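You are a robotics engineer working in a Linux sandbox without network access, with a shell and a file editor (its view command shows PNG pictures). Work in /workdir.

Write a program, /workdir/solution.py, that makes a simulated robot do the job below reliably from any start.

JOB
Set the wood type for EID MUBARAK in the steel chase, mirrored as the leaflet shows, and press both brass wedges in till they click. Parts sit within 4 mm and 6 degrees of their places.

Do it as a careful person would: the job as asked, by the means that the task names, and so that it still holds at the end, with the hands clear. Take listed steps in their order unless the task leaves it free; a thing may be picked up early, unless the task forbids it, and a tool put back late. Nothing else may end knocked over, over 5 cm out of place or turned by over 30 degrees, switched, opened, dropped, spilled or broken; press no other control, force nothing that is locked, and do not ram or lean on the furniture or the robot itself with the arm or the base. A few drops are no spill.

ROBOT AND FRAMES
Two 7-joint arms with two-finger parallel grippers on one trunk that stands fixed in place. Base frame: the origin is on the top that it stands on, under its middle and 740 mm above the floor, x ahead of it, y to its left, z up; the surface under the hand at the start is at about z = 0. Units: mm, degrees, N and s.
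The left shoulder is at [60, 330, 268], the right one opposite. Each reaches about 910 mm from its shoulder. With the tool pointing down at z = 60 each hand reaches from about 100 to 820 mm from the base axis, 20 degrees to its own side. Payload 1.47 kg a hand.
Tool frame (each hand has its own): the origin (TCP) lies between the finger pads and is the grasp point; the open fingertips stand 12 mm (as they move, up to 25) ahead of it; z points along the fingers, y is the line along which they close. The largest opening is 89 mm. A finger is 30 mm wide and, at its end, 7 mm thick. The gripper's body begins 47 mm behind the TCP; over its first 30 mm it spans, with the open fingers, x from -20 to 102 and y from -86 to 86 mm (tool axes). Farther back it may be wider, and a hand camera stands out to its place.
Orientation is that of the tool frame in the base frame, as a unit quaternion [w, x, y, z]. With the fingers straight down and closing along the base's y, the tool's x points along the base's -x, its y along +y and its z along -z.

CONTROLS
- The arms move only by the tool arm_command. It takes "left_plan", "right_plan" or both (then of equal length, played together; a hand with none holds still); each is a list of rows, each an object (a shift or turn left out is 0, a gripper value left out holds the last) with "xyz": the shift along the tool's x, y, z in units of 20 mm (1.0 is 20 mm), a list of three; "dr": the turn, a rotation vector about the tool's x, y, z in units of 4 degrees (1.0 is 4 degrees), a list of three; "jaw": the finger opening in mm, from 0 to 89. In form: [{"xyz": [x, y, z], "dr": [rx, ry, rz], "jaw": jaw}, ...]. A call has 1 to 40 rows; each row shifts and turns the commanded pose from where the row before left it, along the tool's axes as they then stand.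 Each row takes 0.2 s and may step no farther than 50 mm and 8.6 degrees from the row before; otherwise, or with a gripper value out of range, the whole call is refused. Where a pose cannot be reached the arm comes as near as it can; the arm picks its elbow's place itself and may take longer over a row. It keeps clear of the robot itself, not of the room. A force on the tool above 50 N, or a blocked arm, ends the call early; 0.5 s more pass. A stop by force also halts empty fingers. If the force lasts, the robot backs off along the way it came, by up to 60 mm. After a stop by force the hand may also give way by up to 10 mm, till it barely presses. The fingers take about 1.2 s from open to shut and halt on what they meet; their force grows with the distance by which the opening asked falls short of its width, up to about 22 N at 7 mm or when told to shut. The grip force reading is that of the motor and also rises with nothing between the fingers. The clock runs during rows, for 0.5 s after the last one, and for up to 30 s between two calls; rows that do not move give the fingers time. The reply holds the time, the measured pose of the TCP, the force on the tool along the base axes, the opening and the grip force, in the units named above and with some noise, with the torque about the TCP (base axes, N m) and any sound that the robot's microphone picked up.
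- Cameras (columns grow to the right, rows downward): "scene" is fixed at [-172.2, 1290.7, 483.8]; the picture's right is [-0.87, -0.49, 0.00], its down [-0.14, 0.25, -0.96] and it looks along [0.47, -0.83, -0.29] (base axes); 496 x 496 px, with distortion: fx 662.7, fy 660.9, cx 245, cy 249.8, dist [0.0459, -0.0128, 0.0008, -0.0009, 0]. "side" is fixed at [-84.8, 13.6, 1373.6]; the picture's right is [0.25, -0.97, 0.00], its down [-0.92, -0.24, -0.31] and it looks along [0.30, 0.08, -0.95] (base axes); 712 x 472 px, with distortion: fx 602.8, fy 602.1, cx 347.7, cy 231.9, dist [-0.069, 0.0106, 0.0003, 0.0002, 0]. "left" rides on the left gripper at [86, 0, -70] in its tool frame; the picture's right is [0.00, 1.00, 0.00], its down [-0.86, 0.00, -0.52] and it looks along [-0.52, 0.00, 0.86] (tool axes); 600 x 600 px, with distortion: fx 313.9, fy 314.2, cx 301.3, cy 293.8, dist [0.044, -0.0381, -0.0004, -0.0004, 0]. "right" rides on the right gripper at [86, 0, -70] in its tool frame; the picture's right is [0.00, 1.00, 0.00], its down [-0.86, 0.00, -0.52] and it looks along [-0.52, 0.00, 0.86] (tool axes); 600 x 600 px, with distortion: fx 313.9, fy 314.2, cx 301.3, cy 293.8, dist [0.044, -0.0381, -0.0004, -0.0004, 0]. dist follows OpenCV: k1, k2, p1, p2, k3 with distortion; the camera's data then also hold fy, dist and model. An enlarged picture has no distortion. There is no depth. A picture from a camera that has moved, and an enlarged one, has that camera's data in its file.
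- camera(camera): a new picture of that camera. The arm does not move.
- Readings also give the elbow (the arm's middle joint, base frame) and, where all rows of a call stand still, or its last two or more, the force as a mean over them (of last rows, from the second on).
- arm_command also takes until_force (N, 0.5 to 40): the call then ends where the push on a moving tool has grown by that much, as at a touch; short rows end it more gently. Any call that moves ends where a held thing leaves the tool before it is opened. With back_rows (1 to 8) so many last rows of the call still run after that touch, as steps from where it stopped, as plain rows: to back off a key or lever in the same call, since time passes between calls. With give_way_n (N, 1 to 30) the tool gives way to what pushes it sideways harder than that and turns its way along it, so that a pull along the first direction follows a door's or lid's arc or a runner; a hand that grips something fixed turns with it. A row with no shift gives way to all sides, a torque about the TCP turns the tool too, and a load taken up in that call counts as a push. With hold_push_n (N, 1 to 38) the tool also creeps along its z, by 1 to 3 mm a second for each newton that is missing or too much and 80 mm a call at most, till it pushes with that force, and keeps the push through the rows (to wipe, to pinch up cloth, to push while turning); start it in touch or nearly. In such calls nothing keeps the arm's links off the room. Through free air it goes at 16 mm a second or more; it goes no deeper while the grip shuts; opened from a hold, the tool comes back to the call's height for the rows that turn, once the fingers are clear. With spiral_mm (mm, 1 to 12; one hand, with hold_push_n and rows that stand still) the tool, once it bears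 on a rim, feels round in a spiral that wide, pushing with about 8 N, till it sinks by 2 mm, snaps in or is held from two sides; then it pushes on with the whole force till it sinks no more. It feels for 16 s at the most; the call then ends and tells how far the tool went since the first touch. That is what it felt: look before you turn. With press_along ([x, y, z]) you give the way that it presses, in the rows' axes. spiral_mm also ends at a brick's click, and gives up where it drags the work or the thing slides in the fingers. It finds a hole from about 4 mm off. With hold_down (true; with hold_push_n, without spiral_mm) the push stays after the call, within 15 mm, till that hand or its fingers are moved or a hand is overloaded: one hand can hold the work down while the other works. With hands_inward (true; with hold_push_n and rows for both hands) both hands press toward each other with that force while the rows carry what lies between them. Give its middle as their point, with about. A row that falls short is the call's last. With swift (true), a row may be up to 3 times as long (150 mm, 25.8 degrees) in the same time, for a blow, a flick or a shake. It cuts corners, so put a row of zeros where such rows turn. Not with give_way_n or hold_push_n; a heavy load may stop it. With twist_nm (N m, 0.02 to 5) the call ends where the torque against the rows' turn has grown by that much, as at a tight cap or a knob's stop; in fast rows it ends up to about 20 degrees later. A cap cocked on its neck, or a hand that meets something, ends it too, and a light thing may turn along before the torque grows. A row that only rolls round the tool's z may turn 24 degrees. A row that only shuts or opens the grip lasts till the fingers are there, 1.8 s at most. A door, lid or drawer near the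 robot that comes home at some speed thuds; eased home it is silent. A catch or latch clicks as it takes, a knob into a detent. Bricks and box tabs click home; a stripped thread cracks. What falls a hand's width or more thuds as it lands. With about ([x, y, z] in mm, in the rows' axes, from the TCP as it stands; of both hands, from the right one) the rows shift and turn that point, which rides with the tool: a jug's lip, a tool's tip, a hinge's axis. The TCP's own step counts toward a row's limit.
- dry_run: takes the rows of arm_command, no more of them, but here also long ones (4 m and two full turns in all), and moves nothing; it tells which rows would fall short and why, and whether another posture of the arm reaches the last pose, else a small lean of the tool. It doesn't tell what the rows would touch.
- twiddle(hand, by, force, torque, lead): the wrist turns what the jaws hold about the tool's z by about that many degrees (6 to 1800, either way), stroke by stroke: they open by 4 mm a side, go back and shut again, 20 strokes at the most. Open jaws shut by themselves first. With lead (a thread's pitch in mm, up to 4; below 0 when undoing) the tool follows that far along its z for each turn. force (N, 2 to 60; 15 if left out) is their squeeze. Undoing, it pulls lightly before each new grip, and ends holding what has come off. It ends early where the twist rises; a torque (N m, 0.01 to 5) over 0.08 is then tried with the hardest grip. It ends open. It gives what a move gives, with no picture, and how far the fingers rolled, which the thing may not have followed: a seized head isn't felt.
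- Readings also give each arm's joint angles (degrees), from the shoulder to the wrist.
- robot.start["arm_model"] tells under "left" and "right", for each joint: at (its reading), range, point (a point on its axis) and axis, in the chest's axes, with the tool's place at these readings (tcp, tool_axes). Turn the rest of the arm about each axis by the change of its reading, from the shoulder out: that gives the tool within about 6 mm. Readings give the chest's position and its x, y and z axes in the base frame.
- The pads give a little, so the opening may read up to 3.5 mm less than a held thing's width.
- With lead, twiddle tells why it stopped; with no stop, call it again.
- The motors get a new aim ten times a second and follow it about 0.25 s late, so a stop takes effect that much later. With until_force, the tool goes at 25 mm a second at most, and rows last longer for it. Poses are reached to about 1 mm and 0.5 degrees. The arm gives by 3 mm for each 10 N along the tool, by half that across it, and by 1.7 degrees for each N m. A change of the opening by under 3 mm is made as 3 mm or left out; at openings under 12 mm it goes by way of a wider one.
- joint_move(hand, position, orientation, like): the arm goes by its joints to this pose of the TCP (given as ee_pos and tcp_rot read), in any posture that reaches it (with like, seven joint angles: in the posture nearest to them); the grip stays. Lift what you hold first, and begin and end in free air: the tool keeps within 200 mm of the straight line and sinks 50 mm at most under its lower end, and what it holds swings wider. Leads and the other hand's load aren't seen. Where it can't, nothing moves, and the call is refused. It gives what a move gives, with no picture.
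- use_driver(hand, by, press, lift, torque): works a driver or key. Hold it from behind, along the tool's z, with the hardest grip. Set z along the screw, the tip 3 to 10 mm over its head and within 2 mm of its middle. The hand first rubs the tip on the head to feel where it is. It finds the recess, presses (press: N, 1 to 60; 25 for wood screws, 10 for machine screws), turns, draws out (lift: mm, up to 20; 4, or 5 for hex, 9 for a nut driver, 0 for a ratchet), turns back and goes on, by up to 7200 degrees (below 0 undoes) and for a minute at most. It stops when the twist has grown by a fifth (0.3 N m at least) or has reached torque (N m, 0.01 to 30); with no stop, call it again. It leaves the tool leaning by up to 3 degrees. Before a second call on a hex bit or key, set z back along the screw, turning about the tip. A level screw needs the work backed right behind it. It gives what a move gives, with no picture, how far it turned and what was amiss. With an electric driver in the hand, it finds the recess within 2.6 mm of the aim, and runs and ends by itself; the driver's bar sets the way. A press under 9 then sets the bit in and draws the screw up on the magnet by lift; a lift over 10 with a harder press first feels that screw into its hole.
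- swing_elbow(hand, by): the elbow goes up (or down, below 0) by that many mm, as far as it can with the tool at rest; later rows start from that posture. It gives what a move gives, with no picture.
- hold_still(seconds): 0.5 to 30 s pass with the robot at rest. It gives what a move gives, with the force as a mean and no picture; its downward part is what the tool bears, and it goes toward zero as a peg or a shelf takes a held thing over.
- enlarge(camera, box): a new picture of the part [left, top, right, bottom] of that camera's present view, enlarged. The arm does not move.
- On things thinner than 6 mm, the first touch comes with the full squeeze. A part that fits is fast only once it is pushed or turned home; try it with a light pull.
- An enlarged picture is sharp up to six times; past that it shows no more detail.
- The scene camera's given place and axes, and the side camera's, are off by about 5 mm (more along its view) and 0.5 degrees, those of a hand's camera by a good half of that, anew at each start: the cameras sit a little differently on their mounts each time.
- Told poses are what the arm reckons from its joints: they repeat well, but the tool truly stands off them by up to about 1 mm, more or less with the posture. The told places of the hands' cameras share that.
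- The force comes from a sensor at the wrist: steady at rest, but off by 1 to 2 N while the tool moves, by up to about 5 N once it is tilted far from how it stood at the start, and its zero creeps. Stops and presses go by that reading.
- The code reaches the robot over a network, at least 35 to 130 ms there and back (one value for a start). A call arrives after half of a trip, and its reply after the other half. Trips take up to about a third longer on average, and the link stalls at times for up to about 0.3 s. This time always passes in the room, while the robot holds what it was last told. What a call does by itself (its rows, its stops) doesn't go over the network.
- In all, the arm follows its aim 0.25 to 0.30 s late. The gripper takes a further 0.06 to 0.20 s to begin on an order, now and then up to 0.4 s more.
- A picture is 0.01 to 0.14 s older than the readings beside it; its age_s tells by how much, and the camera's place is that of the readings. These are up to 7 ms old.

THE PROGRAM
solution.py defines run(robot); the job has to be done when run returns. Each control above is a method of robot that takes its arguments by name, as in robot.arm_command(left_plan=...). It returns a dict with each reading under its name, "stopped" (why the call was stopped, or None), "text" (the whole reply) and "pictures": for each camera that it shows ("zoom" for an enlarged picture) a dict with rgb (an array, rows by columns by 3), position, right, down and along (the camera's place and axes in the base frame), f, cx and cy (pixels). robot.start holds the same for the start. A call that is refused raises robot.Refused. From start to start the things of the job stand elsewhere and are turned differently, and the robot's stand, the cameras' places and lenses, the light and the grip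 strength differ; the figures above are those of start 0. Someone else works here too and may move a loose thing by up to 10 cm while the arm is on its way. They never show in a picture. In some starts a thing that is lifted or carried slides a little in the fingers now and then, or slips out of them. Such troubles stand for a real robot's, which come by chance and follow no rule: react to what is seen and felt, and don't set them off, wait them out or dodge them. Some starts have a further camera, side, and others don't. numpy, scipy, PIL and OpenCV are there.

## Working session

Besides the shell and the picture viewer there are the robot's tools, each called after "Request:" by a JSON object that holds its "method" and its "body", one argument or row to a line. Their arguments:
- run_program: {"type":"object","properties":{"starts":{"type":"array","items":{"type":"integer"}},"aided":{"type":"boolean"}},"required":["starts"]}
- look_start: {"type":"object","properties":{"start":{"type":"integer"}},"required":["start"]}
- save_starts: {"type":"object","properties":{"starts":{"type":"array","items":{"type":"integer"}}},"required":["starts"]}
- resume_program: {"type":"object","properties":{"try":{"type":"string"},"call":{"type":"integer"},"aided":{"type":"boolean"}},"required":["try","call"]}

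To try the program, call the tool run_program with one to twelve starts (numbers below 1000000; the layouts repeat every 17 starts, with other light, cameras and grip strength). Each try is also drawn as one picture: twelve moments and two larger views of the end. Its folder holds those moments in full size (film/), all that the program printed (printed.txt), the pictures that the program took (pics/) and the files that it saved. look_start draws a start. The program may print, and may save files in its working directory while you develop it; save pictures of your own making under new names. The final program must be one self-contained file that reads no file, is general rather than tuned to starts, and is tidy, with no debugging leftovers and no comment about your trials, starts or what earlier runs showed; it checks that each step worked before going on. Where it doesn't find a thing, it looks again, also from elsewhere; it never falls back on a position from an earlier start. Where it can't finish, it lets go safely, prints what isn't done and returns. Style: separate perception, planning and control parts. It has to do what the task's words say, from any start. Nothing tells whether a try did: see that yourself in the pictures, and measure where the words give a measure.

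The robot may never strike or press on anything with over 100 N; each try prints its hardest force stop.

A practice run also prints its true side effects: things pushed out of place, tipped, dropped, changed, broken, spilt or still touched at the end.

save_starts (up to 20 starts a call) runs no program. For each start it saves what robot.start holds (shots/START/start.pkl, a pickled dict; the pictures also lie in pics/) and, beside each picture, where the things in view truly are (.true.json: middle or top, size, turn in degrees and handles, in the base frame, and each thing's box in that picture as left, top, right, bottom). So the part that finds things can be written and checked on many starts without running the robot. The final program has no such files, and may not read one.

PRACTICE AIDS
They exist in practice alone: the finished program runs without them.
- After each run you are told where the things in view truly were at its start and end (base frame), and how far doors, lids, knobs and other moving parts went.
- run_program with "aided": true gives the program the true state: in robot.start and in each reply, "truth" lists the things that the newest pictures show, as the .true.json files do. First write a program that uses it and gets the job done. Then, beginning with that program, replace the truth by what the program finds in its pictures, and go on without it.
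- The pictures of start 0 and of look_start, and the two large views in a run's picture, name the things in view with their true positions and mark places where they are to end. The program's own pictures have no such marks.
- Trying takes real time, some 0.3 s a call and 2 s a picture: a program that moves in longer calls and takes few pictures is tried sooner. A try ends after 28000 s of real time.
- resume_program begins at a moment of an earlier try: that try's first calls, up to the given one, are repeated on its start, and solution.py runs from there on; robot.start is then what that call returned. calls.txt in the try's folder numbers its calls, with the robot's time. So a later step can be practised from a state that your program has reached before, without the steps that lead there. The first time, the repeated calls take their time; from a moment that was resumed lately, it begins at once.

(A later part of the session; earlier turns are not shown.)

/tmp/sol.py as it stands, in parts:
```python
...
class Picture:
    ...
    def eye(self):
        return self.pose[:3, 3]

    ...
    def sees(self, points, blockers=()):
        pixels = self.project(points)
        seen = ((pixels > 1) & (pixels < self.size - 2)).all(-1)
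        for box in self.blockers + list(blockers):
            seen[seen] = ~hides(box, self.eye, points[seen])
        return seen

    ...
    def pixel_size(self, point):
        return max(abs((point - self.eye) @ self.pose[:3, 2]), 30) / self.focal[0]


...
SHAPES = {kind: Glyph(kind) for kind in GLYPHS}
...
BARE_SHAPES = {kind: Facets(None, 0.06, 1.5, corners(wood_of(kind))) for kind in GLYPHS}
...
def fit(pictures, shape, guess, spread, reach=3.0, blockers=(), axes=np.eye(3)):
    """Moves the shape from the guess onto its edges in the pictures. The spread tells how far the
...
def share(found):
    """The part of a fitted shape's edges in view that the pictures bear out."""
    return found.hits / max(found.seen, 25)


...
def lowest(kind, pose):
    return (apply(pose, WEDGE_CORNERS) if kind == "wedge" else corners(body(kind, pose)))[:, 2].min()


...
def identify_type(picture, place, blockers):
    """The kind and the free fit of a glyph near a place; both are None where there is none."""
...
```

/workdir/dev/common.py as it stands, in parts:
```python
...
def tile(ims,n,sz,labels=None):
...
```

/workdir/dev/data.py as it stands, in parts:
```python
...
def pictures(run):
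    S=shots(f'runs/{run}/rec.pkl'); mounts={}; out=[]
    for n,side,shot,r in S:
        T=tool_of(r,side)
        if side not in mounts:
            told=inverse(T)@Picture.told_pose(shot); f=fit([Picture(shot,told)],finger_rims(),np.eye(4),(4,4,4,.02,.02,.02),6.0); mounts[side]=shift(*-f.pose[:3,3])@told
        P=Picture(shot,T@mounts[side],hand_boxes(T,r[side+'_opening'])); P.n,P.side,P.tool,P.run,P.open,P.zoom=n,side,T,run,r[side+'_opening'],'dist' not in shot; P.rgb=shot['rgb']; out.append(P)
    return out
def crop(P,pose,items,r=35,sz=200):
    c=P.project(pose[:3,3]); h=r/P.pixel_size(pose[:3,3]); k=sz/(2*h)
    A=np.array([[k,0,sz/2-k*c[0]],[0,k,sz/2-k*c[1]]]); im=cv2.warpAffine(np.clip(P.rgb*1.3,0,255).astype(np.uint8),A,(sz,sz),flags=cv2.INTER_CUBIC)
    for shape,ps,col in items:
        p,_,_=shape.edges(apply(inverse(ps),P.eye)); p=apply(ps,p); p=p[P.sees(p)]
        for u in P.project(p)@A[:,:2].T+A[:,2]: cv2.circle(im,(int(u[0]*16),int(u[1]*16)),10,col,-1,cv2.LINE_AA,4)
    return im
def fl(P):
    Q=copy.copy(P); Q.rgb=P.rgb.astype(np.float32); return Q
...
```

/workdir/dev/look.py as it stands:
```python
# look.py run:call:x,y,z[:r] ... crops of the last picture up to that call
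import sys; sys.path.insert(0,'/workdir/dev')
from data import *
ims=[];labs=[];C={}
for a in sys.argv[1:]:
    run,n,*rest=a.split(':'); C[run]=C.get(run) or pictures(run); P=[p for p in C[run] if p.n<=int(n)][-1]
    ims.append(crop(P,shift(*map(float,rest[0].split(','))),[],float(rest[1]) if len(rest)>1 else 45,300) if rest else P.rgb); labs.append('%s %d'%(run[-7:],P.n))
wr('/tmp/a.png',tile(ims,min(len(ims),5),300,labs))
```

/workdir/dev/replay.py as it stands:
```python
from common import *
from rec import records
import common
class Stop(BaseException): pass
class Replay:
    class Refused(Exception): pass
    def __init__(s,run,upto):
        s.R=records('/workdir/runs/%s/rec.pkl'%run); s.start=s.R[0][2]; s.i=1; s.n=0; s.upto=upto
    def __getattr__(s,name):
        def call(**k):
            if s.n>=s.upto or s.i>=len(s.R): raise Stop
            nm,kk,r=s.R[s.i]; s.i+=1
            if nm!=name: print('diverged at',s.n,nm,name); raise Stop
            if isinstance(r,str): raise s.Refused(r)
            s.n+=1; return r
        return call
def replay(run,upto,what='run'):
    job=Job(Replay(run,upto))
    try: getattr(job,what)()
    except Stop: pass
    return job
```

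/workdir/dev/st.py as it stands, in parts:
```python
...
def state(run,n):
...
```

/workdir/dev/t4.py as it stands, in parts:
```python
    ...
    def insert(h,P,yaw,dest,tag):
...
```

```bash
cd /workdir && python3 dev/look.py 024_start36:46:143,-246,19:50 024_start36:46 024_start36:138:143,-246,19:50 024_start36:146:143,-246,19:50 024_start36:150:143,-246,19:50 && cat src/11_finding.py
```

```text
# ---- Finding the large things ----

TABLE_STEP = 8.0
TABLE = grid(np.arange(-80, 1200, TABLE_STEP), np.arange(-880, 960, TABLE_STEP), [0.0])[:, :, 0]


def agreement(picture, measure, points, values, yaws, mask=True):
    """For each yaw and place on the table: how well a pattern of values at points agrees with the picture."""
    rim = int(np.linalg.norm(points[:, :2], axis=1).max() / TABLE_STEP) + 2
    layers = {}
    for z in np.unique(points[:, 2]):
        level = TABLE + z * Z
        seen = (picture.sees(level) & mask).astype(np.float32)
        value = measure(picture.colours(level, TABLE_STEP * picture.focal[0] / 1500)) * seen
        layers[z] = np.pad([seen, value, value ** 2], ((0, 0), (rim, rim), (rim, rim)))
    rows, columns = TABLE.shape[:2]
    scores = []
    for yaw in yaws:
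        cells = np.round(apply(turn(Z, yaw), points)[:, :2] / TABLE_STEP).astype(int) + rim
        sums = {value: np.zeros((3, rows, columns), np.float32) for value in np.unique(values)}
        for (i, j), z, value in zip(cells, points[:, 2], values):
            sums[value] += layers[z][:, i:i + rows, j:j + columns]
        count, total, squares = sum(sums.values())
        count = np.maximum(count, 1)
        product = sum(value * part[1] for value, part in sums.items())
        pattern = sum(value * part[0] for value, part in sums.items())
        scatter = np.maximum(squares / count - (total / count) ** 2, 0) + 1e-3
        scores.append((product - pattern * total / count) / np.sqrt(scatter))
    return np.array(scores) / (len(values) * values.std())


def best_place(scores, yaws):
    k, i, j = np.unravel_index(scores.argmax(), scores.shape)
    return flat(*TABLE[i, j], yaws[k])


def leaflet_pattern(spacing):
    width, height = LEAFLET_SIZE
    across, up = grid(np.arange(6 - width / 2, width / 2, 1.3 * spacing), np.arange(14, height, spacing)).reshape(-1, 2).T
    values = np.zeros(len(up))
    for left, right, bottom, top, shade in LEAFLET_PRINT:
        values[(across > left) & (across < right) & (up > bottom) & (up < top)] = np.log(shade)
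    lean = np.radians(LEAFLET_LEAN)
    return np.column_stack([across, up * np.sin(lean), up * np.cos(lean)]), values


def refine_leaflet(pictures, pose):
    """The leaflet's pose near a guess, and how well its print then matches in each picture, up to 1."""
    points, values = leaflet_pattern(8)

    def matches(candidate):
        placed = apply(candidate, points)
        shades = [(brightness(picture.colours(placed[None]))[0], picture.sees(placed)) for picture in pictures]
        return np.array([np.corrcoef(shade[seen], values[seen])[0, 1] * np.sqrt(seen.mean())
                         if seen.mean() > 0.2 else 0 for shade, seen in shades]).clip(0)

    for size in (6, 6, 3, 3, 1.5):
        pose = max((pose @ flat(x, y, 0, yaw / 2.5) for x, y, yaw in grid(*[(0, -size, size)] * 3).reshape(-1, 3)),
                   key=lambda candidate: np.sum(matches(candidate) ** 2))
    return pose, matches(pose)


def find_leaflet(pictures):
    """The leaflet's pose, or None."""
    yaws = np.arange(-165, -14, 7.5)
    scores = sum(agreement(picture, brightness, *leaflet_pattern(23), yaws).clip(0) ** 2 for picture in pictures)
    for _ in range(3):
        guess = best_place(scores, yaws)
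        pose, matches = refine_leaflet(pictures, guess)
        if matches.max() > 0.5 and np.sum(matches ** 2) > 0.42:
            return pose
        scores[:, np.linalg.norm(TABLE - guess[:3, 3], axis=-1) < 40] = 0
    return None


FIRM = 5.0


def is_chase(found):
    return found.hits > 70 and share(found) > 0.55 and found.weakest > 0.35


def find_chase(picture, mask, blockers=()):
    """The chase's pose, or None."""
    points = grid((-126, -112, -90, -45, 0, 45, 90, 112, 126), (-63, -28, 0, 28, 63), [12]).reshape(-1, 3)
    in_slot = np.any([(points[:, 1] == line.y) & (np.abs(points[:, 0]) < line.half_length) for line in LINES], 0)
    in_bed = (np.abs(points[:, :2]) < CHASE_BED).all(1) & ~in_slot
    around = along_outline(rectangle(*CHASE_HALF[:2] + 14), 36)[0] + 12 * Z
    yaws = np.arange(0, 360, 6)
    scores = (agreement(picture, redness, points, in_bed * 1.0, yaws, mask).clip(0)
              * agreement(picture, woodiness, np.vstack([points, around]),
                          np.r_[np.zeros(len(points)), np.ones(len(around))], yaws, mask).clip(0))
    fits = []
    for _ in range(4):
        guess = best_place(scores, yaws)
        scores[:, np.linalg.norm(TABLE - guess[:3, 3], axis=-1) < 14] = 0
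        fits += [fit([picture], SHAPES["chase"], guess @ turn(Z, yaw), NEAR_LEVEL, 12.0, blockers) for yaw in (0, 180)]
    best = max(fits, key=lambda found: found.hits * found.weakest)
    turned_round = fit([picture], SHAPES["chase"], best.pose @ turn(Z, 180), NEAR_LEVEL, 3.0, blockers)
    is_sure = is_chase(best) and best.firmness > FIRM and best.hits > max(280, turned_round.hits + 15)
    return best.pose if is_sure else None


def find_boards(pictures, mask):
    inside = grid(np.linspace(-120, 120, 6), (-58, 0, 58), [8]).reshape(-1, 3)
    around = along_outline(rectangle(*BOARD_HALF[:2] + 12), 45)[0] + 8 * Z
    yaws = np.arange(0, 180, 6)
    scores = sum(agreement(p, warmth, np.vstack([inside, around]), np.r_[np.zeros(len(inside)), np.ones(len(around))],
                           yaws, mask).clip(0) ** 2 for p in pictures)
    boards = []
    while scores.max() > 0.5 and len(boards) < 2:
        found = fit(pictures, SHAPES["board"], best_place(scores, yaws), NEAR_LEVEL, 12.0)
        scores[:, box_distance(Box(found.pose, BOARD_HALF), TABLE) < 50] = 0
        if share(found) > 0.2:
            boards.append(found.pose)
    return boards


# ---- Finding the type and the wedges ----

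PATCH_STEP, PATCH_CELLS = 2.0, 21
TYPE_YAWS = np.arange(0, 360, 12)


def type_templates():
    """For each kind and yaw: a block's face as weights that add up to nil, and the cells that it covers."""
    faces, covers, fine = [], [], 8
    for (kind, outlines), yaw in itertools.product(GLYPHS.items(), TYPE_YAWS):
        drawn = []
        for polygons in (outlines, [rectangle(max(HALF[kind][0], 8.0), 17.5)]):
            canvas = np.zeros((PATCH_CELLS * fine,) * 2, np.float32)
            turned = [np.array(polygon) @ turn(Z, yaw)[:2, :2].T for polygon in polygons]
            cv2.fillPoly(canvas, [np.int32((p[:, ::-1] / PATCH_STEP + PATCH_CELLS / 2) * fine) for p in turned], 1.0)
            drawn.append(cv2.resize(canvas, (PATCH_CELLS,) * 2, interpolation=cv2.INTER_AREA))
        glyph, cover = cv2.GaussianBlur(drawn[0], (0, 0), 0.5).ravel(), drawn[1].ravel()
        centred = np.average(glyph, weights=cover) - glyph
        faces.append(cover * centred / np.sqrt(np.sum(cover * centred ** 2) * cover.sum()))
        covers.append(cover / cover.sum())
    return np.array(faces).T, np.array(covers).T


TYPE_FACES, TYPE_COVERS = type_templates()


def match_type(picture, plane, wanted, kinds=tuple(GLYPHS)):
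    """The cells of a plane grid that may hold a glyph, and their match with each kind at each yaw."""
    blur = 0.4 * PATCH_STEP / picture.pixel_size(plane[wanted].mean(0))
    view = woodiness(picture.colours(plane, blur))
    view -= view.mean()
    busy = cv2.blur(view ** 2, (13, 13)) - cv2.blur(view, (13, 13)) ** 2 > 0.08 ** 2
    windows = np.lib.stride_tricks.sliding_window_view(np.pad(view, PATCH_CELLS // 2, "edge"), (PATCH_CELLS,) * 2)
    patches = windows[wanted & busy].reshape(-1, PATCH_CELLS ** 2)
    chosen = np.repeat([kind in kinds for kind in GLYPHS], len(TYPE_YAWS))
    faces, covers = TYPE_FACES[:, chosen], TYPE_COVERS[:, chosen]
    scatter = np.maximum(patches ** 2 @ covers - (patches @ covers) ** 2, 0) + 0.08 ** 2
    return plane[wanted & busy], (patches @ faces / np.sqrt(scatter)).reshape(-1, len(kinds), len(TYPE_YAWS))


def level_grid(places, z, step):
    low, high = places.min(0) - 24, places.max(0) + 24
    return grid(np.arange(low[0], high[0], step), np.arange(low[1], high[1], step), [z])[:, :, 0]


def cells_of(places):
    return tuple(np.clip(np.round((places[..., k] - TABLE[0, 0, k]) / TABLE_STEP).astype(int), 0, TABLE.shape[k] - 1)
                 for k in (0, 1))


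def spot_type(picture, mask):
    """Places over the masked cells of the table that look like a glyph, the likeliest first."""
    level = level_grid(TABLE[mask], 26.0, PATCH_STEP)
    places, matches = match_type(picture, level, mask[cells_of(level)])
    scores = (matches.max(2) - 0.08 * (np.array(list(GLYPHS)) == "I")).max(1, initial=0)
    spots = []
    while scores.size and scores.max() > 0.55:
        spots.append((float(scores.max()), places[scores.argmax()]))
        scores[np.linalg.norm(places - spots[-1][1], axis=1) < 21] = 0
    return spots


def spot_brass(picture, mask):
    """Places over the masked cells of the table that have the colour and size of a wedge."""
    level = level_grid(TABLE[mask], 11.0, 1.5)
    rgb, wanted = picture.colours(level, 0.8), mask[cells_of(level)]
    yellow = yellowness(rgb)
    brass = (yellow > np.percentile(yellow[wanted], 70) + 0.22) & (rgb[..., 1] > 0.6 * rgb[..., 0])
    brass = cv2.morphologyEx((brass & picture.sees(level)).astype(np.uint8), cv2.MORPH_OPEN, np.ones((5, 5)))
    count, labels = cv2.connectedComponents(brass)
    blobs = [labels == k for k in range(1, count)]
    return sorted(((float(yellow[blob].mean()), level[blob].mean(0)) for blob in blobs
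                   if 200 < blob.sum() * 1.5 ** 2 < 2500 and wanted[blob].mean() > 0.3), key=lambda spot: -spot[0])


# ---- Telling what a thing is and how it lies ----

def body(kind, pose):
    return Box(pose, HALF[kind])


def lowest(kind, pose):
    return (apply(pose, WEDGE_CORNERS) if kind == "wedge" else corners(body(kind, pose)))[:, 2].min()


def level(pose, axis):
    """The orientation that a pose takes when one of its axes is turned upward by the shortest way."""
    up = pose[:3, :3] @ axis
    hinge = unit(np.cross(up, Z))
    return turn(hinge, swing(hinge, up, Z)) @ pose_of(axes=pose[:3, :3])


def upper_axis(pose):
    k = np.abs(pose[2, :3]).argmax()
    return np.eye(3)[k] * np.sign(pose[2, k])


def at_height(kind, pose, eye, floor):
    """The pose, moved along the line of sight until the part's lowest corner is at this height."""
    ray = pose[:3, 3] - eye
    return shift(*ray * (floor - lowest(kind, pose)) / ray[2]) @ pose


def settle(picture, kind, found, floors, blockers, shapes=SHAPES):
    """Of the ways in which a freely fitted part can rest, the one that the picture bears out best.
    Its error is raised where that way is an unusual one; the floors map heights to such a rise."""
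    up = upper_axis(found.pose)
    face = apply(found.pose, up * HALF[kind])
    lying = shift(*face) @ level(found.pose, up) @ shift(*-up * HALF[kind])
    ray, options = face - picture.eye, []
    for floor, doubt in floors.items():
        guess = shift(*ray * (floor - lowest(kind, lying)) / ray[2]) @ lying
        resting = fit([picture], shapes[kind], guess, LEVEL, 2.0, blockers)
        options.append(resting._replace(error=resting.error + doubt))
        if angle_between(lying, found.pose) > 5:
            guess = at_height(kind, found.pose, picture.eye, floor)
            leaning = fit([picture], shapes[kind], guess, LEANING, 1.5, blockers)
            options.append(leaning._replace(error=1.2 * leaning.error + 0.02 + 0.02 * (floor > 0) + doubt
                                            + 0.02 * max(abs(lowest(kind, leaning.pose) - floor) - 1, 0)))
    return min(options, key=lambda option: option.error)


def star_upright(picture, pose, blockers):
    """Of the five poses that look alike in a star's glyph, the one that fits its block."""
    centre = shift(0, -1.6, 0)
    poses = [pose @ centre @ turn(Z, 72 * k) @ inverse(centre) for k in range(5)]
    rims = [find_edges(picture, face_rim("star"), candidate, 1.5, blockers) for candidate in poses]
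    return poses[np.argmax([np.sum(rim.weights * np.exp(-(rim.offsets / 0.6) ** 2)) for rim in rims])]


def stands_alone(picture, pose):
    """Whether a bar is of ink, with plain wood beside it and nothing like it beyond its ends: so the
    glyph I differs from the stem of another glyph and from a shadow."""
    colours = picture.colours(apply(pose, grid((-5.3, 0, 5.3), np.arange(-13, 14, 2), [10])[:, :, 0]))
    beyond = picture.colours(apply(pose, grid((-20, 20), (-1, 0, 1), [11.5])[:, :, 0][..., [1, 0, 2]])).mean(1)
    ink, sides = np.median(colours[1], 0), colours[[0, 2]]
    wood = np.percentile(woodiness(sides) - woodiness(ink), 15, axis=1) > 0.25
    warmer = np.median(warmth(sides), 1) - warmth(ink) > 0.08
    ends = np.linalg.norm(np.log((beyond + 10) / (ink + 10)), axis=1) > 0.2
    return (wood & warmer).any() and ends.all()


def shows_wood(picture, kind, pose, blockers):
    """Whether the edges of a block's wood are where its glyph puts them."""
    return share(fit([picture], BARE_SHAPES[kind], pose, (2, 2, 2, 8, 8, 2), 2.0, blockers)) > 0.62


def identify_type(picture, place, blockers):
    """The kind and the free fit of a glyph near a place; both are None where there is none."""
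    around = level_grid(place[None] + [[-16], [16]], 26.0, PATCH_STEP)
    places, matches = match_type(picture, around, np.linalg.norm(around - place, axis=-1) < 13)
    if not len(places):
        return None, None
    best, options = matches.max(0), []
    for _ in range(7):
        k, j = np.unravel_index(best.argmax(), best.shape)
        best[k, (j + np.arange(-2, 3)) % len(TYPE_YAWS)] = -1
        kind = list(GLYPHS)[k]
        if kind in ("star", "I"):
            best[k] = -1
        guess = flat(*places[matches[:, k, j].argmax()] - 11.5 * Z, TYPE_YAWS[j])
        options.append((kind, fit([picture], SHAPES[kind], guess, FREE, 4.0, blockers)))
    kind, found = max(options, key=lambda option: merit(option[1]))
    if share(found) < 0.85 or found.seen < 0.55 * len(SHAPES[kind].signs) or not -8 < lowest(kind, found.pose) < 32:
        return None, None
    if kind == "I" and not stands_alone(picture, found.pose):
        return None, None
    return kind, found._replace(pose=star_upright(picture, found.pose, blockers)) if kind == "star" else found


def tumbled_guesses(picture, kind, places):
    """Poses near the places in which a block's glyph, tilted in any way, matches; the best first."""
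    cells = grid(*[np.arange(-40, 40.1, PATCH_STEP)] * 2, [0])[:, :, 0]
    wanted = np.abs(cells).max(-1) <= 18
    slants = [np.eye(4)] + [turn(apply(turn(Z, heading), X), slant)
                            for slant, count in ((28, 6), (46, 10), (60, 14)) for heading in np.arange(count) * 360 / count]
    guesses = []
    for place, slant in itertools.product(places, slants):
        sight = unit(picture.eye - place)
        hinge = unit(np.cross(Z, sight))
        plane = shift(*place) @ turn(hinge, swing(hinge, Z, sight)) @ slant
        if plane[2, 2] > -0.3:
            middles, matches = match_type(picture, apply(plane, cells), wanted, [kind])
            if matches.max(initial=0) > 0.6:
                cell, _, k = np.unravel_index(matches.argmax(), matches.shape)
                face = pose_of(middles[cell], plane[:3, :3]) @ turn(Z, TYPE_YAWS[k]) @ shift(z=-HALF[kind][2])
                guesses.append((matches.max(), face))
    return [pose for _, pose in sorted(guesses, key=lambda guess: -guess[0])]


def identify_tumbled(picture, kind, guess, floors, blockers):
    """The fit of a block that may lean or lie on its side, if both its glyph and its wood are there; else None."""
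    guess = at_height(kind, guess, picture.eye, min(floors))
    found = fit([picture], SHAPES[kind], guess, (30, 30, 10, 20, 20, 30), 4.0, blockers)
    if share(found) < 0.75 or found.seen < 0.45 * len(SHAPES[kind].signs):
        return None
    centre = shift(0, -1.6, 0)
    alike = [found.pose @ centre @ turn(Z, 72 * k) @ inverse(centre) for k in range(5 if kind == "star" else 1)]
    found = max((fit([picture], SECOND_SHAPES[kind], pose, FREE, 3.0, blockers) for pose in alike), key=merit)
    found = settle(picture, kind, found, floors, blockers, SECOND_SHAPES)
    return found if share(found) > 0.75 else None


def bare_guesses(picture, kind, near):
    """Poses round a place in which the picture shows a bare wooden face of a block on top; the best first."""
    step, guesses = 1.25, []
    cells = grid(*[np.arange(-130, 131, step)] * 2, [0])[:, :, 0]
    for rest, yaw in itertools.product((turn(Y, 90), turn(X, 90), turn(X, 180)), range(0, 180, 10)):
        half = np.abs(rest[:3, :3]) @ wood_of(kind).half
        plane = apply(flat(*near[:2], 6 + 2 * half[2], yaw), cells)
        rgb = picture.colours(plane, 0.5 / picture.pixel_size(near))
        shade, reach = np.log(rgb + 10), np.round(half[:2] / step).astype(int)
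        sides, inside = [], 0
        for k in (0, 1):
            change = np.tanh(np.linalg.norm(np.roll(shade, 1, k) - np.roll(shade, -1, k), axis=-1) / 0.2)
            side = cv2.blur(change, np.roll((2 * reach[1 - k] - 1, 1), k).tolist())
            sides += [np.roll(side, way * reach[k], k) for way in (-1, 1)]
            inside += cv2.blur(change, (2 * reach[::-1] - 5).tolist())
        scores = np.mean(sides, 0) + np.min(sides, 0) - inside
        peaks = (scores == cv2.dilate(scores, np.ones((13, 13)))) & (scores > 0.4) & (warmth(rgb) > 0.06)
        peaks[peaks] = picture.sees(plane[peaks])
        guesses += [(score, flat(*place - half * Z, yaw) @ rest) for score, place in zip(scores[peaks], plane[peaks])]
    return [pose for _, pose in sorted(guesses, key=lambda guess: -guess[0])]


def like_poses(kind, pose):
    """The poses in which a block's wood fills about the same room as in this one."""
    wood = wood_of(kind)
    turns = [axes for axes in Rotation.create_group("O").as_matrix()
             if np.abs(np.abs(axes) @ wood.half - wood.half).max() < 2.6]
    poses = [pose @ wood.pose @ pose_of(axes=axes) @ inverse(wood.pose) for axes in turns]
    return [shift(z=lowest(kind, pose) - lowest(kind, other)) @ other for other in poses]


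def track(picture, kind, pose, floors, blockers, shapes):
    """The fit of a part that lies within some millimetres of a pose."""
    guesses = [pose, shift(*pose[:3, 3]) @ level(pose, upper_axis(pose))]
    guesses += [slide(picture, shapes[kind], guess, 8.0, blockers) for guess in guesses]
    fits = [fit([picture], shapes[kind], guess, (10, 10, 4, 8, 8, 10), reach, blockers)
            for guess, reach in zip(guesses, (5.0, 5.0, 2.0, 2.0))]
    free = max(fits, key=merit)
    resting = settle(picture, kind, free, floors, blockers, shapes)
    alike = distance(resting.pose, free.pose) < 6 and angle_between(resting.pose, free.pose) < 6
    return free._replace(pose=resting.pose) if alike and share(free) > share(resting) else resting


def fit_in_hand(picture, shapes, kind, guess, tool):
    spread = (2, 0.5, 1.5, 0.7, 5, 0.7) if kind == "wedge" else (5, 0.5, 3, 0.7, 8, 1.5)
    return max((fit([picture], shapes[kind], guess, spread, reach, axes=tool[:3, :3]) for reach in (2.5, 7.0)), key=merit)


def hangs_upside_down(picture, pose, tool):
    """Whether a held wedge fits the picture better with its tapered end the other way."""
    upright, turned = (merit(fit_in_hand(picture, SHAPES, "wedge", pose @ turn(Y, angle), tool)) for angle in (0, 180))
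    return turned > upright


def wedge_fits(picture, place, floors, blockers):
    """Fits of a wedge near a place, one for each way that it may rest, the best first."""
    ways = (turn(Y, -90), 360), (np.eye(4), 180), (turn(Y, 180), 180), (turn(X, 90), 360)
    outlines = [fit([picture], SECOND_SHAPES["wedge"], flat(*place, yaw) @ way, (30, 30, 5, 15, 15, 30), 6.0, blockers)
                for way, turns in ways for yaw in range(0, turns, 30)]
    guesses = [found.pose for found in distinct(outlines, 5)]
    aside = unit(np.cross(guesses[0][:3, 1], place - picture.eye))
    guesses += [shift(*offset * aside) @ guesses[0] @ turn(Y, angle) for offset in (0, 4, -4) for angle in (0, 90, 180, 270)]
    fits = [fit([picture], SHAPES["wedge"], guess, (30, 30, 3, 12, 12, 30), 3.0, blockers) for guess in guesses]
    return distinct([settle(picture, "wedge", found, floors, blockers) for found in distinct(fits, 5)], 5)


def distinct(fits, most):
    """The best fits of a wedge that point different ways."""
    chosen = []
    for found in sorted(fits, key=merit, reverse=True):
        if len(chosen) < most and all(found.pose[:3, 2] @ other.pose[:3, 2] < 0.9 for other in chosen):
            chosen.append(found)
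    return chosen


def shows_brass(picture, pose, blockers):
    """Whether a good part of a wedge's outline has brass inside it."""
    edges = find_edges(picture, SECOND_SHAPES["wedge"], pose, 3.0, blockers)
    return edges.weights.sum() > 0.3 * max(len(edges.weights), 25)


def is_clear_cut(fits):
    """Whether the best fit of a wedge leaves no doubt about its tapered end."""
    best = fits[0]
    return share(best) > 0.85 and all(merit(best) - merit(other) > 0.45 * best.seen for other in fits
                                      if other.pose[:3, 2] @ best.pose[:3, 2] < 0.7)
```

View /tmp/a.png

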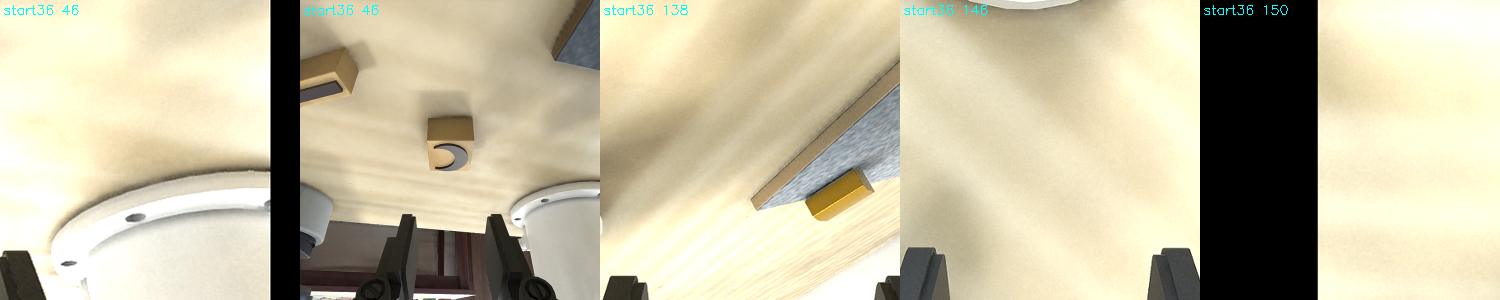

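```bash
cd /workdir && sed -n 118,134p runs/024_start36/log.txt | cut -c1-200; cat > /tmp/t.py <<'E'
import sys; sys.path.insert(0,'/workdir/dev')
from data import *
P=[p for p in pictures('024_start36') if 42<=p.n<=48]
pose=None
ims=[]
for p in P:
    print(p.n,p.eye.round(),p.pixel_size(np.array([146,-266,26.])))
    k,f=identify_type(p,np.array([146,-266,26.]),[]) if p.sees(np.array([[146,-266,26.]]))[0] else (None,None)
    print(k, None if f is None else (share(f),f.seen,f.hits,f.pose[:3,3].round(),lowest(k,f.pose)))
    ims.append(p.rgb)
    if k: ims.append(crop(p,f.pose,[(SHAPES[k],f.pose)] if 0 else [],50,300))
wr('/tmp/a.png',tile(ims,len(ims),450,['']*len(ims)))
E
python3 /tmp/t.py; grep -n "def crop" -A18 dev/data.py
```

```text
  41   52.9       . camera {'camera': 'left'}
  41   52.9       < follow_held pic crescent(143.8 -160.0 55.6 yaw -76.1 tilt 0.5) (157.3 -156.5 78.6 yaw 14.1 tilt 150.1) => True [0.0s] 
  42   56.9       . arm left n=14  [157.4, -156.6, 34.9] o=31.2 F [0.6, 0.3, 0.5] q [54, 27, 16, 119, 33, 44, 57] STOP stopped in row 14 (left hand): the force on the tool changed by as much as was as
  42   56.9       < lower crescent(144.1 -160.0 11.9 yaw -76.1 tilt 0.2) Step(7.0 left (0, 330, 0) final=False g=[ 0.  13.3 23. ] open 44 goal (144.0 -160.0 11.5 yaw -75.9 tilt 0.0)) (157.3 -156.6 34.
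  42   56.9     < put crescent(144.1 -160.0 11.9 yaw -76.1 tilt 0.2) Step(7.0 left (0, 330, 0) final=False g=[ 0.  13.3 23. ] open 44 goal (144.0 -160.0 11.5 yaw -75.9 tilt 0.0)) => True [0.1s] 
  43   58.1       . arm left n=1 jaw=39.2 [157.4, -156.5, 34.8] o=39.2 F [0.4, 0.6, -0.2] q [54, 27, 16, 119, 33, 44, 57]  
  44   59.3       . arm left n=3  [157.3, -156.2, 99.1] o=39.2 F [0.4, 0.5, -0.1] q [53, 19, 16, 118, 31, 52, 61]  
  45   60.4       . hold_still {'seconds': 0.6}
  46   60.4       . enlarge {'camera': 'left', 'box': [91, 16, 527, 452]}
  46   60.4     < follow_chase pic => False [0.0s] 
  46   60.4     < follow_part pic crescent(145.3 -159.7 11.7 yaw -75.8 tilt 0.2) => True [0.0s] 
  46   60.4     < identify pic False [182.0, -150.0, 26.0] => None [0.1s] 
  46   60.4     < identify pic False [146.0, -266.0, 26.0] => star(143.5 -246.1 19.5 yaw 39.2 tilt 26.4) [0.1s] 
  46   60.4     < identify pic False [132.0, -250.0, 26.0] => None [0.0s] 
  46   60.4   < take_step crescent(145.3 -159.7 11.7 yaw -75.8 tilt 0.2) Step(7.0 left (0, 330, 0) final=False g=[ 0.  13.3 23. ] open 44 goal (144.0 -160.0 11.5 yaw -75.9 tilt 0.0)) => None [0.6s] 
  46   60.4   < misfit crescent(145.3 -159.7 11.7 yaw -75.8 tilt 0.2) slot:crescent => [[142.2, -221.0, -4.5] 27.61] [0.0s] 
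  46   60.4   < next_step crescent(145.3 -159.7 11.7 yaw -75.8 tilt 0.2) (393.1 -72.5 16.6 yaw -103.4 tilt 0.1) [] => Step(6.4 left (1, 345, 1) final=True g=[-4.5  0.  28.2] open 47 goal (393.1 -72.5 
46 [ 262. -126.  119.] 0.4047973930025983
None None
12:def crop(P,pose,items,r=35,sz=200):
13-    c=P.project(pose[:3,3]); h=r/P.pixel_size(pose[:3,3]); k=sz/(2*h)
14-    A=np.array([[k,0,sz/2-k*c[0]],[0,k,sz/2-k*c[1]]]); im=cv2.warpAffine(np.clip(P.rgb*1.3,0,255).astype(np.uint8),A,(sz,sz),flags=cv2.INTER_CUBIC)
15-    for shape,ps,col in items:
16-        p,_,_=shape.edges(apply(inverse(ps),P.eye)); p=apply(ps,p); p=p[P.sees(p)]
17-        for u in P.project(p)@A[:,:2].T+A[:,2]: cv2.circle(im,(int(u[0]*16),int(u[1]*16)),10,col,-1,cv2.LINE_AA,4)
18-    return im
19-def fl(P):
20-    Q=copy.copy(P); Q.rgb=P.rgb.astype(np.float32); return Q
21-RUNS=[('011_start0',0,['crescent']),('011_start5',5,['crescent','E','I'])]
```

```bash
cd /workdir && cat src/10_perception.py
```

```text
# ======================================================================================
# Perception
# ======================================================================================

def brightness(rgb):
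    return np.log(rgb.sum(-1) + 30)


def yellowness(rgb):
    return (rgb[..., 1] - rgb[..., 2]) / (rgb[..., 1] + rgb[..., 2] + 12)


def brassiness(rgb):
    """High on brass, also where it shines white."""
    return yellowness(rgb) + 0.006 * np.maximum(rgb[..., :2].min(-1) - 215, 0)


def warmth(rgb):
    """High on wood, nil on steel and felt."""
    return (rgb[..., 0] - rgb[..., 2]) / (rgb[..., 0] + rgb[..., 2] + 12)


def redness(rgb):
    return (rgb[..., 0] - rgb[..., 1]) / (rgb[..., 0] + rgb[..., 1] + 12)


def woodiness(rgb):
    return np.log(np.maximum(rgb[..., 0] + rgb[..., 1] - 1.3 * rgb[..., 2], 0) + 25)


class Picture:
    """A picture with its camera. The blockers are boxes that hide what lies behind them."""

    def __init__(self, data, pose=None, blockers=()):
        self.rgb = data["rgb"].astype(np.float32)
        self.pose = self.told_pose(data) if pose is None else pose
        self.focal = np.array([data["f"], data.get("fy", data["f"])])
        self.centre = np.array([data["cx"], data["cy"]])
        self.dist = data.get("dist", np.zeros(5))
        self.size = np.array(self.rgb.shape[1::-1])
        self.blockers = list(blockers)

    @staticmethod
    def told_pose(data):
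        axes = np.column_stack([data["right"], data["down"], data["along"]])
        return pose_of(data["position"], Rotation.from_matrix(axes).as_matrix())

    @property
    def eye(self):
        return self.pose[:3, 3]

    def project(self, points):
        local = (points - self.eye) @ self.pose[:3, :3]
        depth = np.maximum(local[..., 2], 1e-3)
        x, y = local[..., 0] / depth, local[..., 1] / depth
        k1, k2, p1, p2, _ = self.dist
        r2 = np.minimum(x * x + y * y, 2.0)
        k = 1 + r2 * (k1 + k2 * r2)
        bent = np.stack([x * k + 2 * p1 * x * y + p2 * r2, y * k + 2 * p2 * x * y + p1 * r2], -1)
        return np.clip(bent * self.focal + self.centre, -1e4, 1e4)

    def sees(self, points, blockers=()):
        pixels = self.project(points)
        seen = ((pixels > 1) & (pixels < self.size - 2)).all(-1)
        for box in self.blockers + list(blockers):
            seen[seen] = ~hides(box, self.eye, points[seen])
        return seen

    def colours(self, points, blur=0.0):
        """The colours seen at a two-dimensional array of points."""
        pixels = self.project(points).astype(np.float32)
        rgb = cv2.GaussianBlur(self.rgb, (0, 0), blur) if blur > 0.4 else self.rgb
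        return cv2.remap(rgb, pixels, None, cv2.INTER_LINEAR, borderMode=cv2.BORDER_REPLICATE)

    def pixel_size(self, point):
        return max(abs((point - self.eye) @ self.pose[:3, 2]), 30) / self.focal[0]


def hides(box, eye, points):
    """Whether the box lies between the eye and each of the points."""
    start = (eye - box.pose[:3, 3]) @ box.pose[:3, :3]
    way = (points - eye) @ box.pose[:3, :3] + 1e-9
    a, b = (-box.half - start) / way, (box.half - start) / way
    return np.maximum(np.minimum(a, b).max(-1), 0) < np.minimum(np.maximum(a, b).min(-1), 1)


# ---- Fitting the edges of a shape to pictures ----

def along_outline(outline, spacing, solid_inside=True):
    """Points and tangents round a polygon, running so that the solid is on their left."""
    a = np.array(outline, float)
    b = np.roll(a, -1, 0)
    if ((a[:, 0] * b[:, 1] - a[:, 1] * b[:, 0]).sum() > 0) != solid_inside:
        a, b = b, a
    return along_edges(np.pad(a, ((0, 0), (0, 1))), np.pad(b, ((0, 0), (0, 1))), spacing)


def along_edges(starts, ends, spacing):
    counts = np.maximum(np.round(np.linalg.norm(ends - starts, axis=1) / spacing), 1).astype(int)
    points = [a + np.outer((np.arange(n) + 0.75) / (n + 0.5), b - a) for a, b, n in zip(starts, ends, counts)]
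    return np.vstack(points), np.repeat(unit(ends - starts), counts, 0)


class Walls:
    """Upright walls between two colours. Each has an outline, whether the solid lies inside that, the
    profile (outward, z) of its side, and 1 if the colour's measure rises away from the solid, else -1."""

    def __init__(self, measure, step, spacing, walls):
        self.measure, self.step = measure, step
        rims, tangents, signs = [], [], []
        for outline, solid_inside, profile, sign in walls:
            points, tangent = along_outline(outline, spacing, solid_inside)
            profile = list(profile) + [profile[0]] * (3 - len(profile))
            rims.append(np.stack([points + out * np.cross(tangent, Z) + z * Z for out, z in profile], 1))
            tangents.append(tangent)
            signs.append(np.full(len(points), sign))
        self.rims, self.tangents, self.signs = map(np.concatenate, (rims, tangents, signs))

    def edges(self, eye):
        """Of each wall, the rim that bounds the solid as seen from the eye."""
        rays = unit(self.rims - eye)
        outward = np.cross(rays[:, 0], self.tangents)
        outermost = np.einsum("nki,ni->nk", rays, outward).argmax(1)
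        return self.rims[np.arange(len(rays)), outermost], self.tangents, self.signs


def wood_of(kind):
    return Box(shift(z=-RELIEF / 2), HALF[kind] - RELIEF / 2 * Z)


class Glyph(Walls):
    """A block's raised glyph, as far as it is seen against the block's own wood."""

    def __init__(self, kind):
        top = HALF[kind][2]
        super().__init__(woodiness, 0.3, 1.5, [(outline, k == 0, [(0, top), (0, top - RELIEF)], 1)
                                               for k, outline in enumerate(GLYPHS[kind])])
        self.wood = wood_of(kind)

    def edges(self, eye):
        points, tangents, signs = super().edges(eye)
        beside = points + 0.8 * unit(np.cross(points - eye, tangents))
        backed = hides(self.wood, eye, 2 * beside - eye) & (eye[2] > points[:, 2])
        return points[backed], tangents[backed], signs[backed]


class Facets:
    """The outline of a convex body and, without a measure, also the sharp creases between its faces.
    With a measure, that of the body's colour is higher than that of its surroundings."""

    def __init__(self, measure, step, spacing, vertices):
        self.measure, self.step, self.spacing = measure, step, spacing
        self.planes = np.unique(ConvexHull(vertices).equations.round(4), axis=0)
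        on = np.abs(vertices @ self.planes[:, :3].T + self.planes[:, 3]) < 0.01
        pairs = [[a, b] for a, b in itertools.combinations(range(len(vertices)), 2) if np.sum(on[a] & on[b]) == 2]
        self.ends = vertices[pairs]
        self.faces = np.array([np.flatnonzero(on[a] & on[b]) for a, b in pairs])
        self.sharp = dot(*np.swapaxes(self.planes[self.faces, :3], 0, 1)) < 0.8

    def edges(self, eye):
        facing = ((self.planes[:, :3] @ eye + self.planes[:, 3]) / np.linalg.norm(eye))[self.faces]
        creases = (facing > 0.06).all(1) & self.sharp & (self.measure is None)
        starts, ends = np.swapaxes(self.ends[((facing > 0).sum(1) == 1) | creases], 0, 1)
        across = np.cross(unit(starts - eye), unit(ends - starts))
        points, tangents = along_edges(starts, ends, self.spacing / np.linalg.norm(across, axis=1).clip(0.05))
        return points, tangents, -np.sign(dot(np.cross(points - eye, tangents), points))


class Block(Facets):
    """The edges of a block's wood and the rim of its glyph. Any change of colour counts, so it also
    serves where the ink shines."""

    def __init__(self, kind):
        super().__init__(None, 0.06, 1.5, corners(wood_of(kind)))
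        rims = [along_outline(outline, 1.5) for outline in GLYPHS[kind]]
        self.rim, self.tangents = map(np.concatenate, zip(*rims))
        self.rim += HALF[kind] * Z

    def edges(self, eye):
        points, tangents, _ = super().edges(eye)
        if unit(eye - self.rim[0])[2] > 0.25:
            points, tangents = np.vstack([points, self.rim]), np.vstack([tangents, self.tangents])
        return points, tangents, np.ones(len(points))


class Strokes:
    """Straight edges, with the solid on their left. Without a measure, any change of colour counts."""

    def __init__(self, measure, step, spacing, starts, ends):
        self.measure, self.step = measure, step
        self.points, self.tangents = along_edges(np.array(starts, float), np.array(ends, float), spacing)

    def edges(self, eye):
        return self.points, self.tangents, np.ones(len(self.points))


def face_rim(kind):
    """The edges of the wooden face that a block's glyph stands on."""
    rim = np.array([(x, y, HALF[kind][2] - RELIEF) for x, y in rectangle(*HALF[kind][:2])])
    return Strokes(None, 0.05, 1.5, rim, np.roll(rim, -1, 0))


def finger_rims():
    """What a hand's camera sees of the edges of its wide open fingers, in the tool frame."""
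    starts = np.array([(-14.3, 44.4, 6.1), (11.7, 44.4, 10.6), (15.2, 50.5, 10.1), (15.7, 51.4, -2.9)])
    ends = np.array([(-14.3, 44.4, -23.9), (-10.3, 44.4, 10.6), (15.2, 47, 10.1), (15.7, 51.4, 7.1)])
    return Strokes(brightness, 0.3, 1.0, np.vstack([starts, ends * (1, -1, 1)]), np.vstack([ends, starts * (1, -1, 1)]))


SHAPES = {kind: Glyph(kind) for kind in GLYPHS}
SHAPES["wedge"] = Facets(None, 0.05, 1.0, WEDGE_CORNERS)
SECOND_SHAPES = {kind: Block(kind) for kind in GLYPHS}
SECOND_SHAPES["wedge"] = Facets(brassiness, 0.2, 1.0, WEDGE_CORNERS)
BARE_SHAPES = {kind: Facets(None, 0.06, 1.5, corners(wood_of(kind))) for kind in GLYPHS}
SHAPES["board"] = Walls(warmth, 0.1, 8, [(rectangle(*BOARD_HALF[:2]), True, [(0, 8)], 1)])
SHAPES["chase"] = Walls(warmth, 0.1, 3.5, [
    (rectangle(*CHASE_HALF[:2]), True, [(0, CHASE_TOP), (0, 0)], 1),
    (rectangle(*CHASE_BED), True, [(0, CHASE_TOP)], -1),
    *[(rectangle(line.half_length, SLOT_HALF_WIDTH, line.y), False,
       [(-CHAMFER, CHASE_TOP), (0, CHASE_TOP - CHAMFER), (0, CHASE_FLOOR)], -1) for line in LINES]])

Fit = namedtuple("Fit", "pose hits seen error weakest firmness")
Edges = namedtuple("Edges", "points normals offsets weights glare")
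# How far a guess may be off along and about x, y and z.
LEVEL = (30, 30, 0.4, 0.1, 0.1, 30)
NEAR_LEVEL = (30, 30, 1.0, 0.3, 0.3, 30)
LEANING = (30, 30, 1.0, 15, 15, 30)
FREE = (30, 30, 8, 15, 15, 30)
GLARE_SPREAD = 0.3


def edges_in_view(picture, shape, pose, blockers):
    points, tangents, signs = shape.edges(apply(inverse(pose), picture.eye))
    points, tangents = apply(pose, points), tangents @ pose[:3, :3].T
    seen = picture.sees(points, blockers)
    return points[seen], tangents[seen], unit(np.cross(points - picture.eye, tangents))[seen], signs[seen]


def contrast_of(shape, signs, before, after):
    """How well colours on the two sides of edge points suit the shape; 1 or more is well."""
    if shape.measure:
        return signs[:, None] * (shape.measure(after) - shape.measure(before)) / shape.step
    return np.linalg.norm(np.log((after + 10) / (before + 10)), axis=-1) / 2 / shape.step


def slide(picture, shape, pose, reach, blockers):
    """The pose, shifted level to where the picture shows most of the shape's edges."""
    points, _, normals, signs = edges_in_view(picture, shape, pose, blockers)
    if not len(points):
        return pose
    offsets = grid(*[np.linspace(-reach, reach, 21)] * 2, [0]).reshape(-1, 3)
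    before, after = (picture.colours((points + side * normals)[:, None] + offsets) for side in (-0.7, 0.7))
    scores = np.tanh(contrast_of(shape, signs, before, after).clip(0) / 2).mean(0)
    return shift(*offsets[np.argmax(scores - 0.004 * np.linalg.norm(offsets, axis=1))]) @ pose


def find_edges(picture, shape, pose, reach, blockers):
    """For the shape's edge points in view: how far across them the picture shows such an edge, how
    clearly, and how far a pixel's glare from its brighter side would shift it."""
    points, tangents, normals, signs = edges_in_view(picture, shape, pose, blockers)
    if not len(points):
        return Edges(points, normals, *np.zeros((3, 0)))
    pixel = picture.pixel_size(pose[:3, 3])
    step = max(reach / 8, 0.55 * pixel)
    count = int(np.ceil(reach / step)) + 4
    across = points[:, None] + normals[:, None] * (np.arange(-count, count + 1) * step)[:, None]
    rgb = sum(picture.colours(across + tangents[:, None] * side) for side in (-0.4, 0, 0.4)) / 3
    before, after = (rgb[:, :-6] + rgb[:, 1:-5]) / 2, (rgb[:, 5:-1] + rgb[:, 6:]) / 2
    contrast = contrast_of(shape, signs, before, after)
    slope = np.linalg.norm(rgb[:, 4:-2] - rgb[:, 2:-4] + (rgb[:, 5:-1] - rgb[:, 1:-5]) / 2, axis=-1)
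    response = slope * np.clip(contrast, 0, 1)
    places = np.arange(3 - count, count - 2) * step
    best = (response * np.exp(-0.5 * (places / max(reach, 2 * step)) ** 2))[:, 1:-1].argmax(1) + 1
    rows = np.arange(len(best))
    a, b, c = (response[rows, best + k] for k in (-1, 0, 1))
    offsets = places[best] + step * np.clip((a - c) / np.minimum(2 * (a - 2 * b + c), -1e-6), -1, 1)
    glare = pixel * np.tanh(2 * (brightness(before) - brightness(after))[rows, best])
    return Edges(points, normals, offsets, np.clip(2 * contrast[rows, best] - 0.5, 0, 1), glare)


def fit(pictures, shape, guess, spread, reach=3.0, blockers=(), axes=np.eye(3)):
    """Moves the shape from the guess onto its edges in the pictures. The spread tells how far the
    guess may be off along and about the axes."""
    pose, stiffness = guess, np.r_[spread, GLARE_SPREAD] ** -2.0
    finest = max(0.6, 1.5 * min(picture.pixel_size(guess[:3, 3]) for picture in pictures))
    for span in [reach] * 2 + list(np.geomspace(max(reach, finest), finest, 5)[1:]) + [finest]:
        found = [find_edges(picture, shape, pose, span, blockers) for picture in pictures]
        points, normals, offsets, weights, glare = map(np.concatenate, zip(*found))
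        if weights.sum() < 8:
            return Fit(guess, 0.0, len(weights), finest, 0.0, 0.0)
        rows = np.column_stack([normals @ axes, np.radians(np.cross(points - pose[:3, 3], normals) @ axes), glare])
        so_far = np.r_[(pose[:3, 3] - guess[:3, 3]) @ axes, turn_vector(pose @ inverse(guess)) @ axes, 0]
        change = np.zeros(7)
        for _ in range(3):
            trust = weights / (1 + ((offsets - rows @ change) / (0.35 * span)) ** 2) ** 2 / (0.6 * span) ** 2
            change = np.linalg.solve((rows.T * trust) @ rows + np.diag(stiffness),
                                     (rows.T * trust) @ offsets - so_far * stiffness)
        pose = pose_of(pose[:3, 3] + axes @ change[:3], turn(axes @ change[3:6], 1)[:3, :3] @ pose[:3, :3])
    left = np.abs(offsets - rows @ change)
    hits = weights * np.exp(-(left / (0.75 * finest)) ** 4)
    grip = (normals[:, :2].T * hits) @ normals[:, :2]
    borne_out = np.linalg.solve(normals[:, :2].T @ normals[:, :2] + np.eye(2), grip + np.eye(2))
    return Fit(pose, float(hits.sum()), len(hits), float(np.mean(np.minimum(left + finest * (1 - weights), finest))),
               float(np.linalg.eigvals(borne_out).real.min()), float(np.linalg.eigvalsh(grip)[0]))


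def share(found):
    """The part of a fitted shape's edges in view that the pictures bear out."""
    return found.hits / max(found.seen, 25)


def merit(found):
    return found.hits - 1.5 * (found.seen - found.hits) - 2 * found.error * found.seen
```

```bash
cd /workdir && cat dev/st.py | head -50; cat dev/data.py | head -12; grep -n "def pictures" -A25 dev/*.py | head -50
```

```text
# state of an old run at a call, in the current code's classes
import sys,importlib.util; sys.path.insert(0,'/workdir/dev')
from data import *
from replay import Replay,Stop
def state(run,n):
    spec=importlib.util.spec_from_file_location('old','/workdir/runs/%s/solution.py'%run); old=importlib.util.module_from_spec(spec); spec.loader.exec_module(old)
    R=Replay(run,n); oj=old.Job(R)
    try: oj.run()
    except Stop: pass
    job=Job(R); S,O=job.scene,oj.scene
    S.leaflet,S.chase,S.boards,S.table_points,S.last_seen,S.bumps=O.leaflet,O.chase,O.boards,O.table_points,O.last_seen,O.bumps
    for p in O.parts:
        q=Part(p.kind,p.pose,p.sure); q.held,q.felt=p.held,p.felt; q.slot=next((SLOTS[k] for k,s in enumerate(old.SLOTS) if s is p.slot),None); S.parts.append(q)
    job.hands.note(oj.hands.reply); job.hands.aims,job.hands.mounts=oj.hands.aims,oj.hands.mounts
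    return job
import sys; sys.path.insert(0,'/workdir/dev')
from common import *; from rec import *
def tool_of(r,side): return pose_of(r[side+'_ee_pos'],Rotation.from_quat(np.roll(r[side+'_tcp_rot'],-1)).as_matrix())
def pictures(run):
    S=shots(f'runs/{run}/rec.pkl'); mounts={}; out=[]
    for n,side,shot,r in S:
        T=tool_of(r,side)
        if side not in mounts:
            told=inverse(T)@Picture.told_pose(shot); f=fit([Picture(shot,told)],finger_rims(),np.eye(4),(4,4,4,.02,.02,.02),6.0); mounts[side]=shift(*-f.pose[:3,3])@told
        P=Picture(shot,T@mounts[side],hand_boxes(T,r[side+'_opening'])); P.n,P.side,P.tool,P.run,P.open,P.zoom=n,side,T,run,r[side+'_opening'],'dist' not in shot; P.rgb=shot['rgb']; out.append(P)
    return out
def crop(P,pose,items,r=35,sz=200):
dev/data.py:4:def pictures(run):
dev/data.py-5-    S=shots(f'runs/{run}/rec.pkl'); mounts={}; out=[]
dev/data.py-6-    for n,side,shot,r in S:
dev/data.py-7-        T=tool_of(r,side)
dev/data.py-8-        if side not in mounts:
dev/data.py-9-            told=inverse(T)@Picture.told_pose(shot); f=fit([Picture(shot,told)],finger_rims(),np.eye(4),(4,4,4,.02,.02,.02),6.0); mounts[side]=shift(*-f.pose[:3,3])@told
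dev/data.py-10-        P=Picture(shot,T@mounts[side],hand_boxes(T,r[side+'_opening'])); P.n,P.side,P.tool,P.run,P.open,P.zoom=n,side,T,run,r[side+'_opening'],'dist' not in shot; P.rgb=shot['rgb']; out.append(P)
dev/data.py-11-    return out
dev/data.py-12-def crop(P,pose,items,r=35,sz=200):
dev/data.py-13-    c=P.project(pose[:3,3]); h=r/P.pixel_size(pose[:3,3]); k=sz/(2*h)
dev/data.py-14-    A=np.array([[k,0,sz/2-k*c[0]],[0,k,sz/2-k*c[1]]]); im=cv2.warpAffine(np.clip(P.rgb*1.3,0,255).astype(np.uint8),A,(sz,sz),flags=cv2.INTER_CUBIC)
dev/data.py-15-    for shape,ps,col in items:
dev/data.py-16-        p,_,_=shape.edges(apply(inverse(ps),P.eye)); p=apply(ps,p); p=p[P.sees(p)]
dev/data.py-17-        for u in P.project(p)@A[:,:2].T+A[:,2]: cv2.circle(im,(int(u[0]*16),int(u[1]*16)),10,col,-1,cv2.LINE_AA,4)
dev/data.py-18-    return im
dev/data.py-19-def fl(P):
dev/data.py-20-    Q=copy.copy(P); Q.rgb=P.rgb.astype(np.float32); return Q
dev/data.py-21-RUNS=[('011_start0',0,['crescent']),('011_start5',5,['crescent','E','I'])]
```

```bash
cd /workdir && cat > /tmp/t.py <<'E'
import sys; sys.path.insert(0,'/workdir/dev')
from st import *
job=state('024_start36',47)
S=job.scene
st=[p for p in S.parts if p.kind=='star']; print([p.pose[:3,3].round() for p in st])
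P=fl([p for p in pictures('024_start36') if p.n==46][0])
f=st[-1]
print('wood',share(fit([P],BARE_SHAPES['star'],f.pose,(2,2,2,8,8,2),2.0,[])),'glyph',share(fit([P],SHAPES['star'],f.pose,(2,2,2,8,8,2),2.0,[])))
im=crop(P,f.pose,[(SHAPES['star'],f.pose,(255,0,0))],50,500)
wr('/tmp/a.png',tile([im,P.rgb.astype(np.uint8)],2,500,['','']))
E
python3 /tmp/t.py
```

```text
[array([515., 326.,  12.]), array([ 143., -246.,   19.])]
wood 0.2791394410376885 glyph 0.8591211354114374
```

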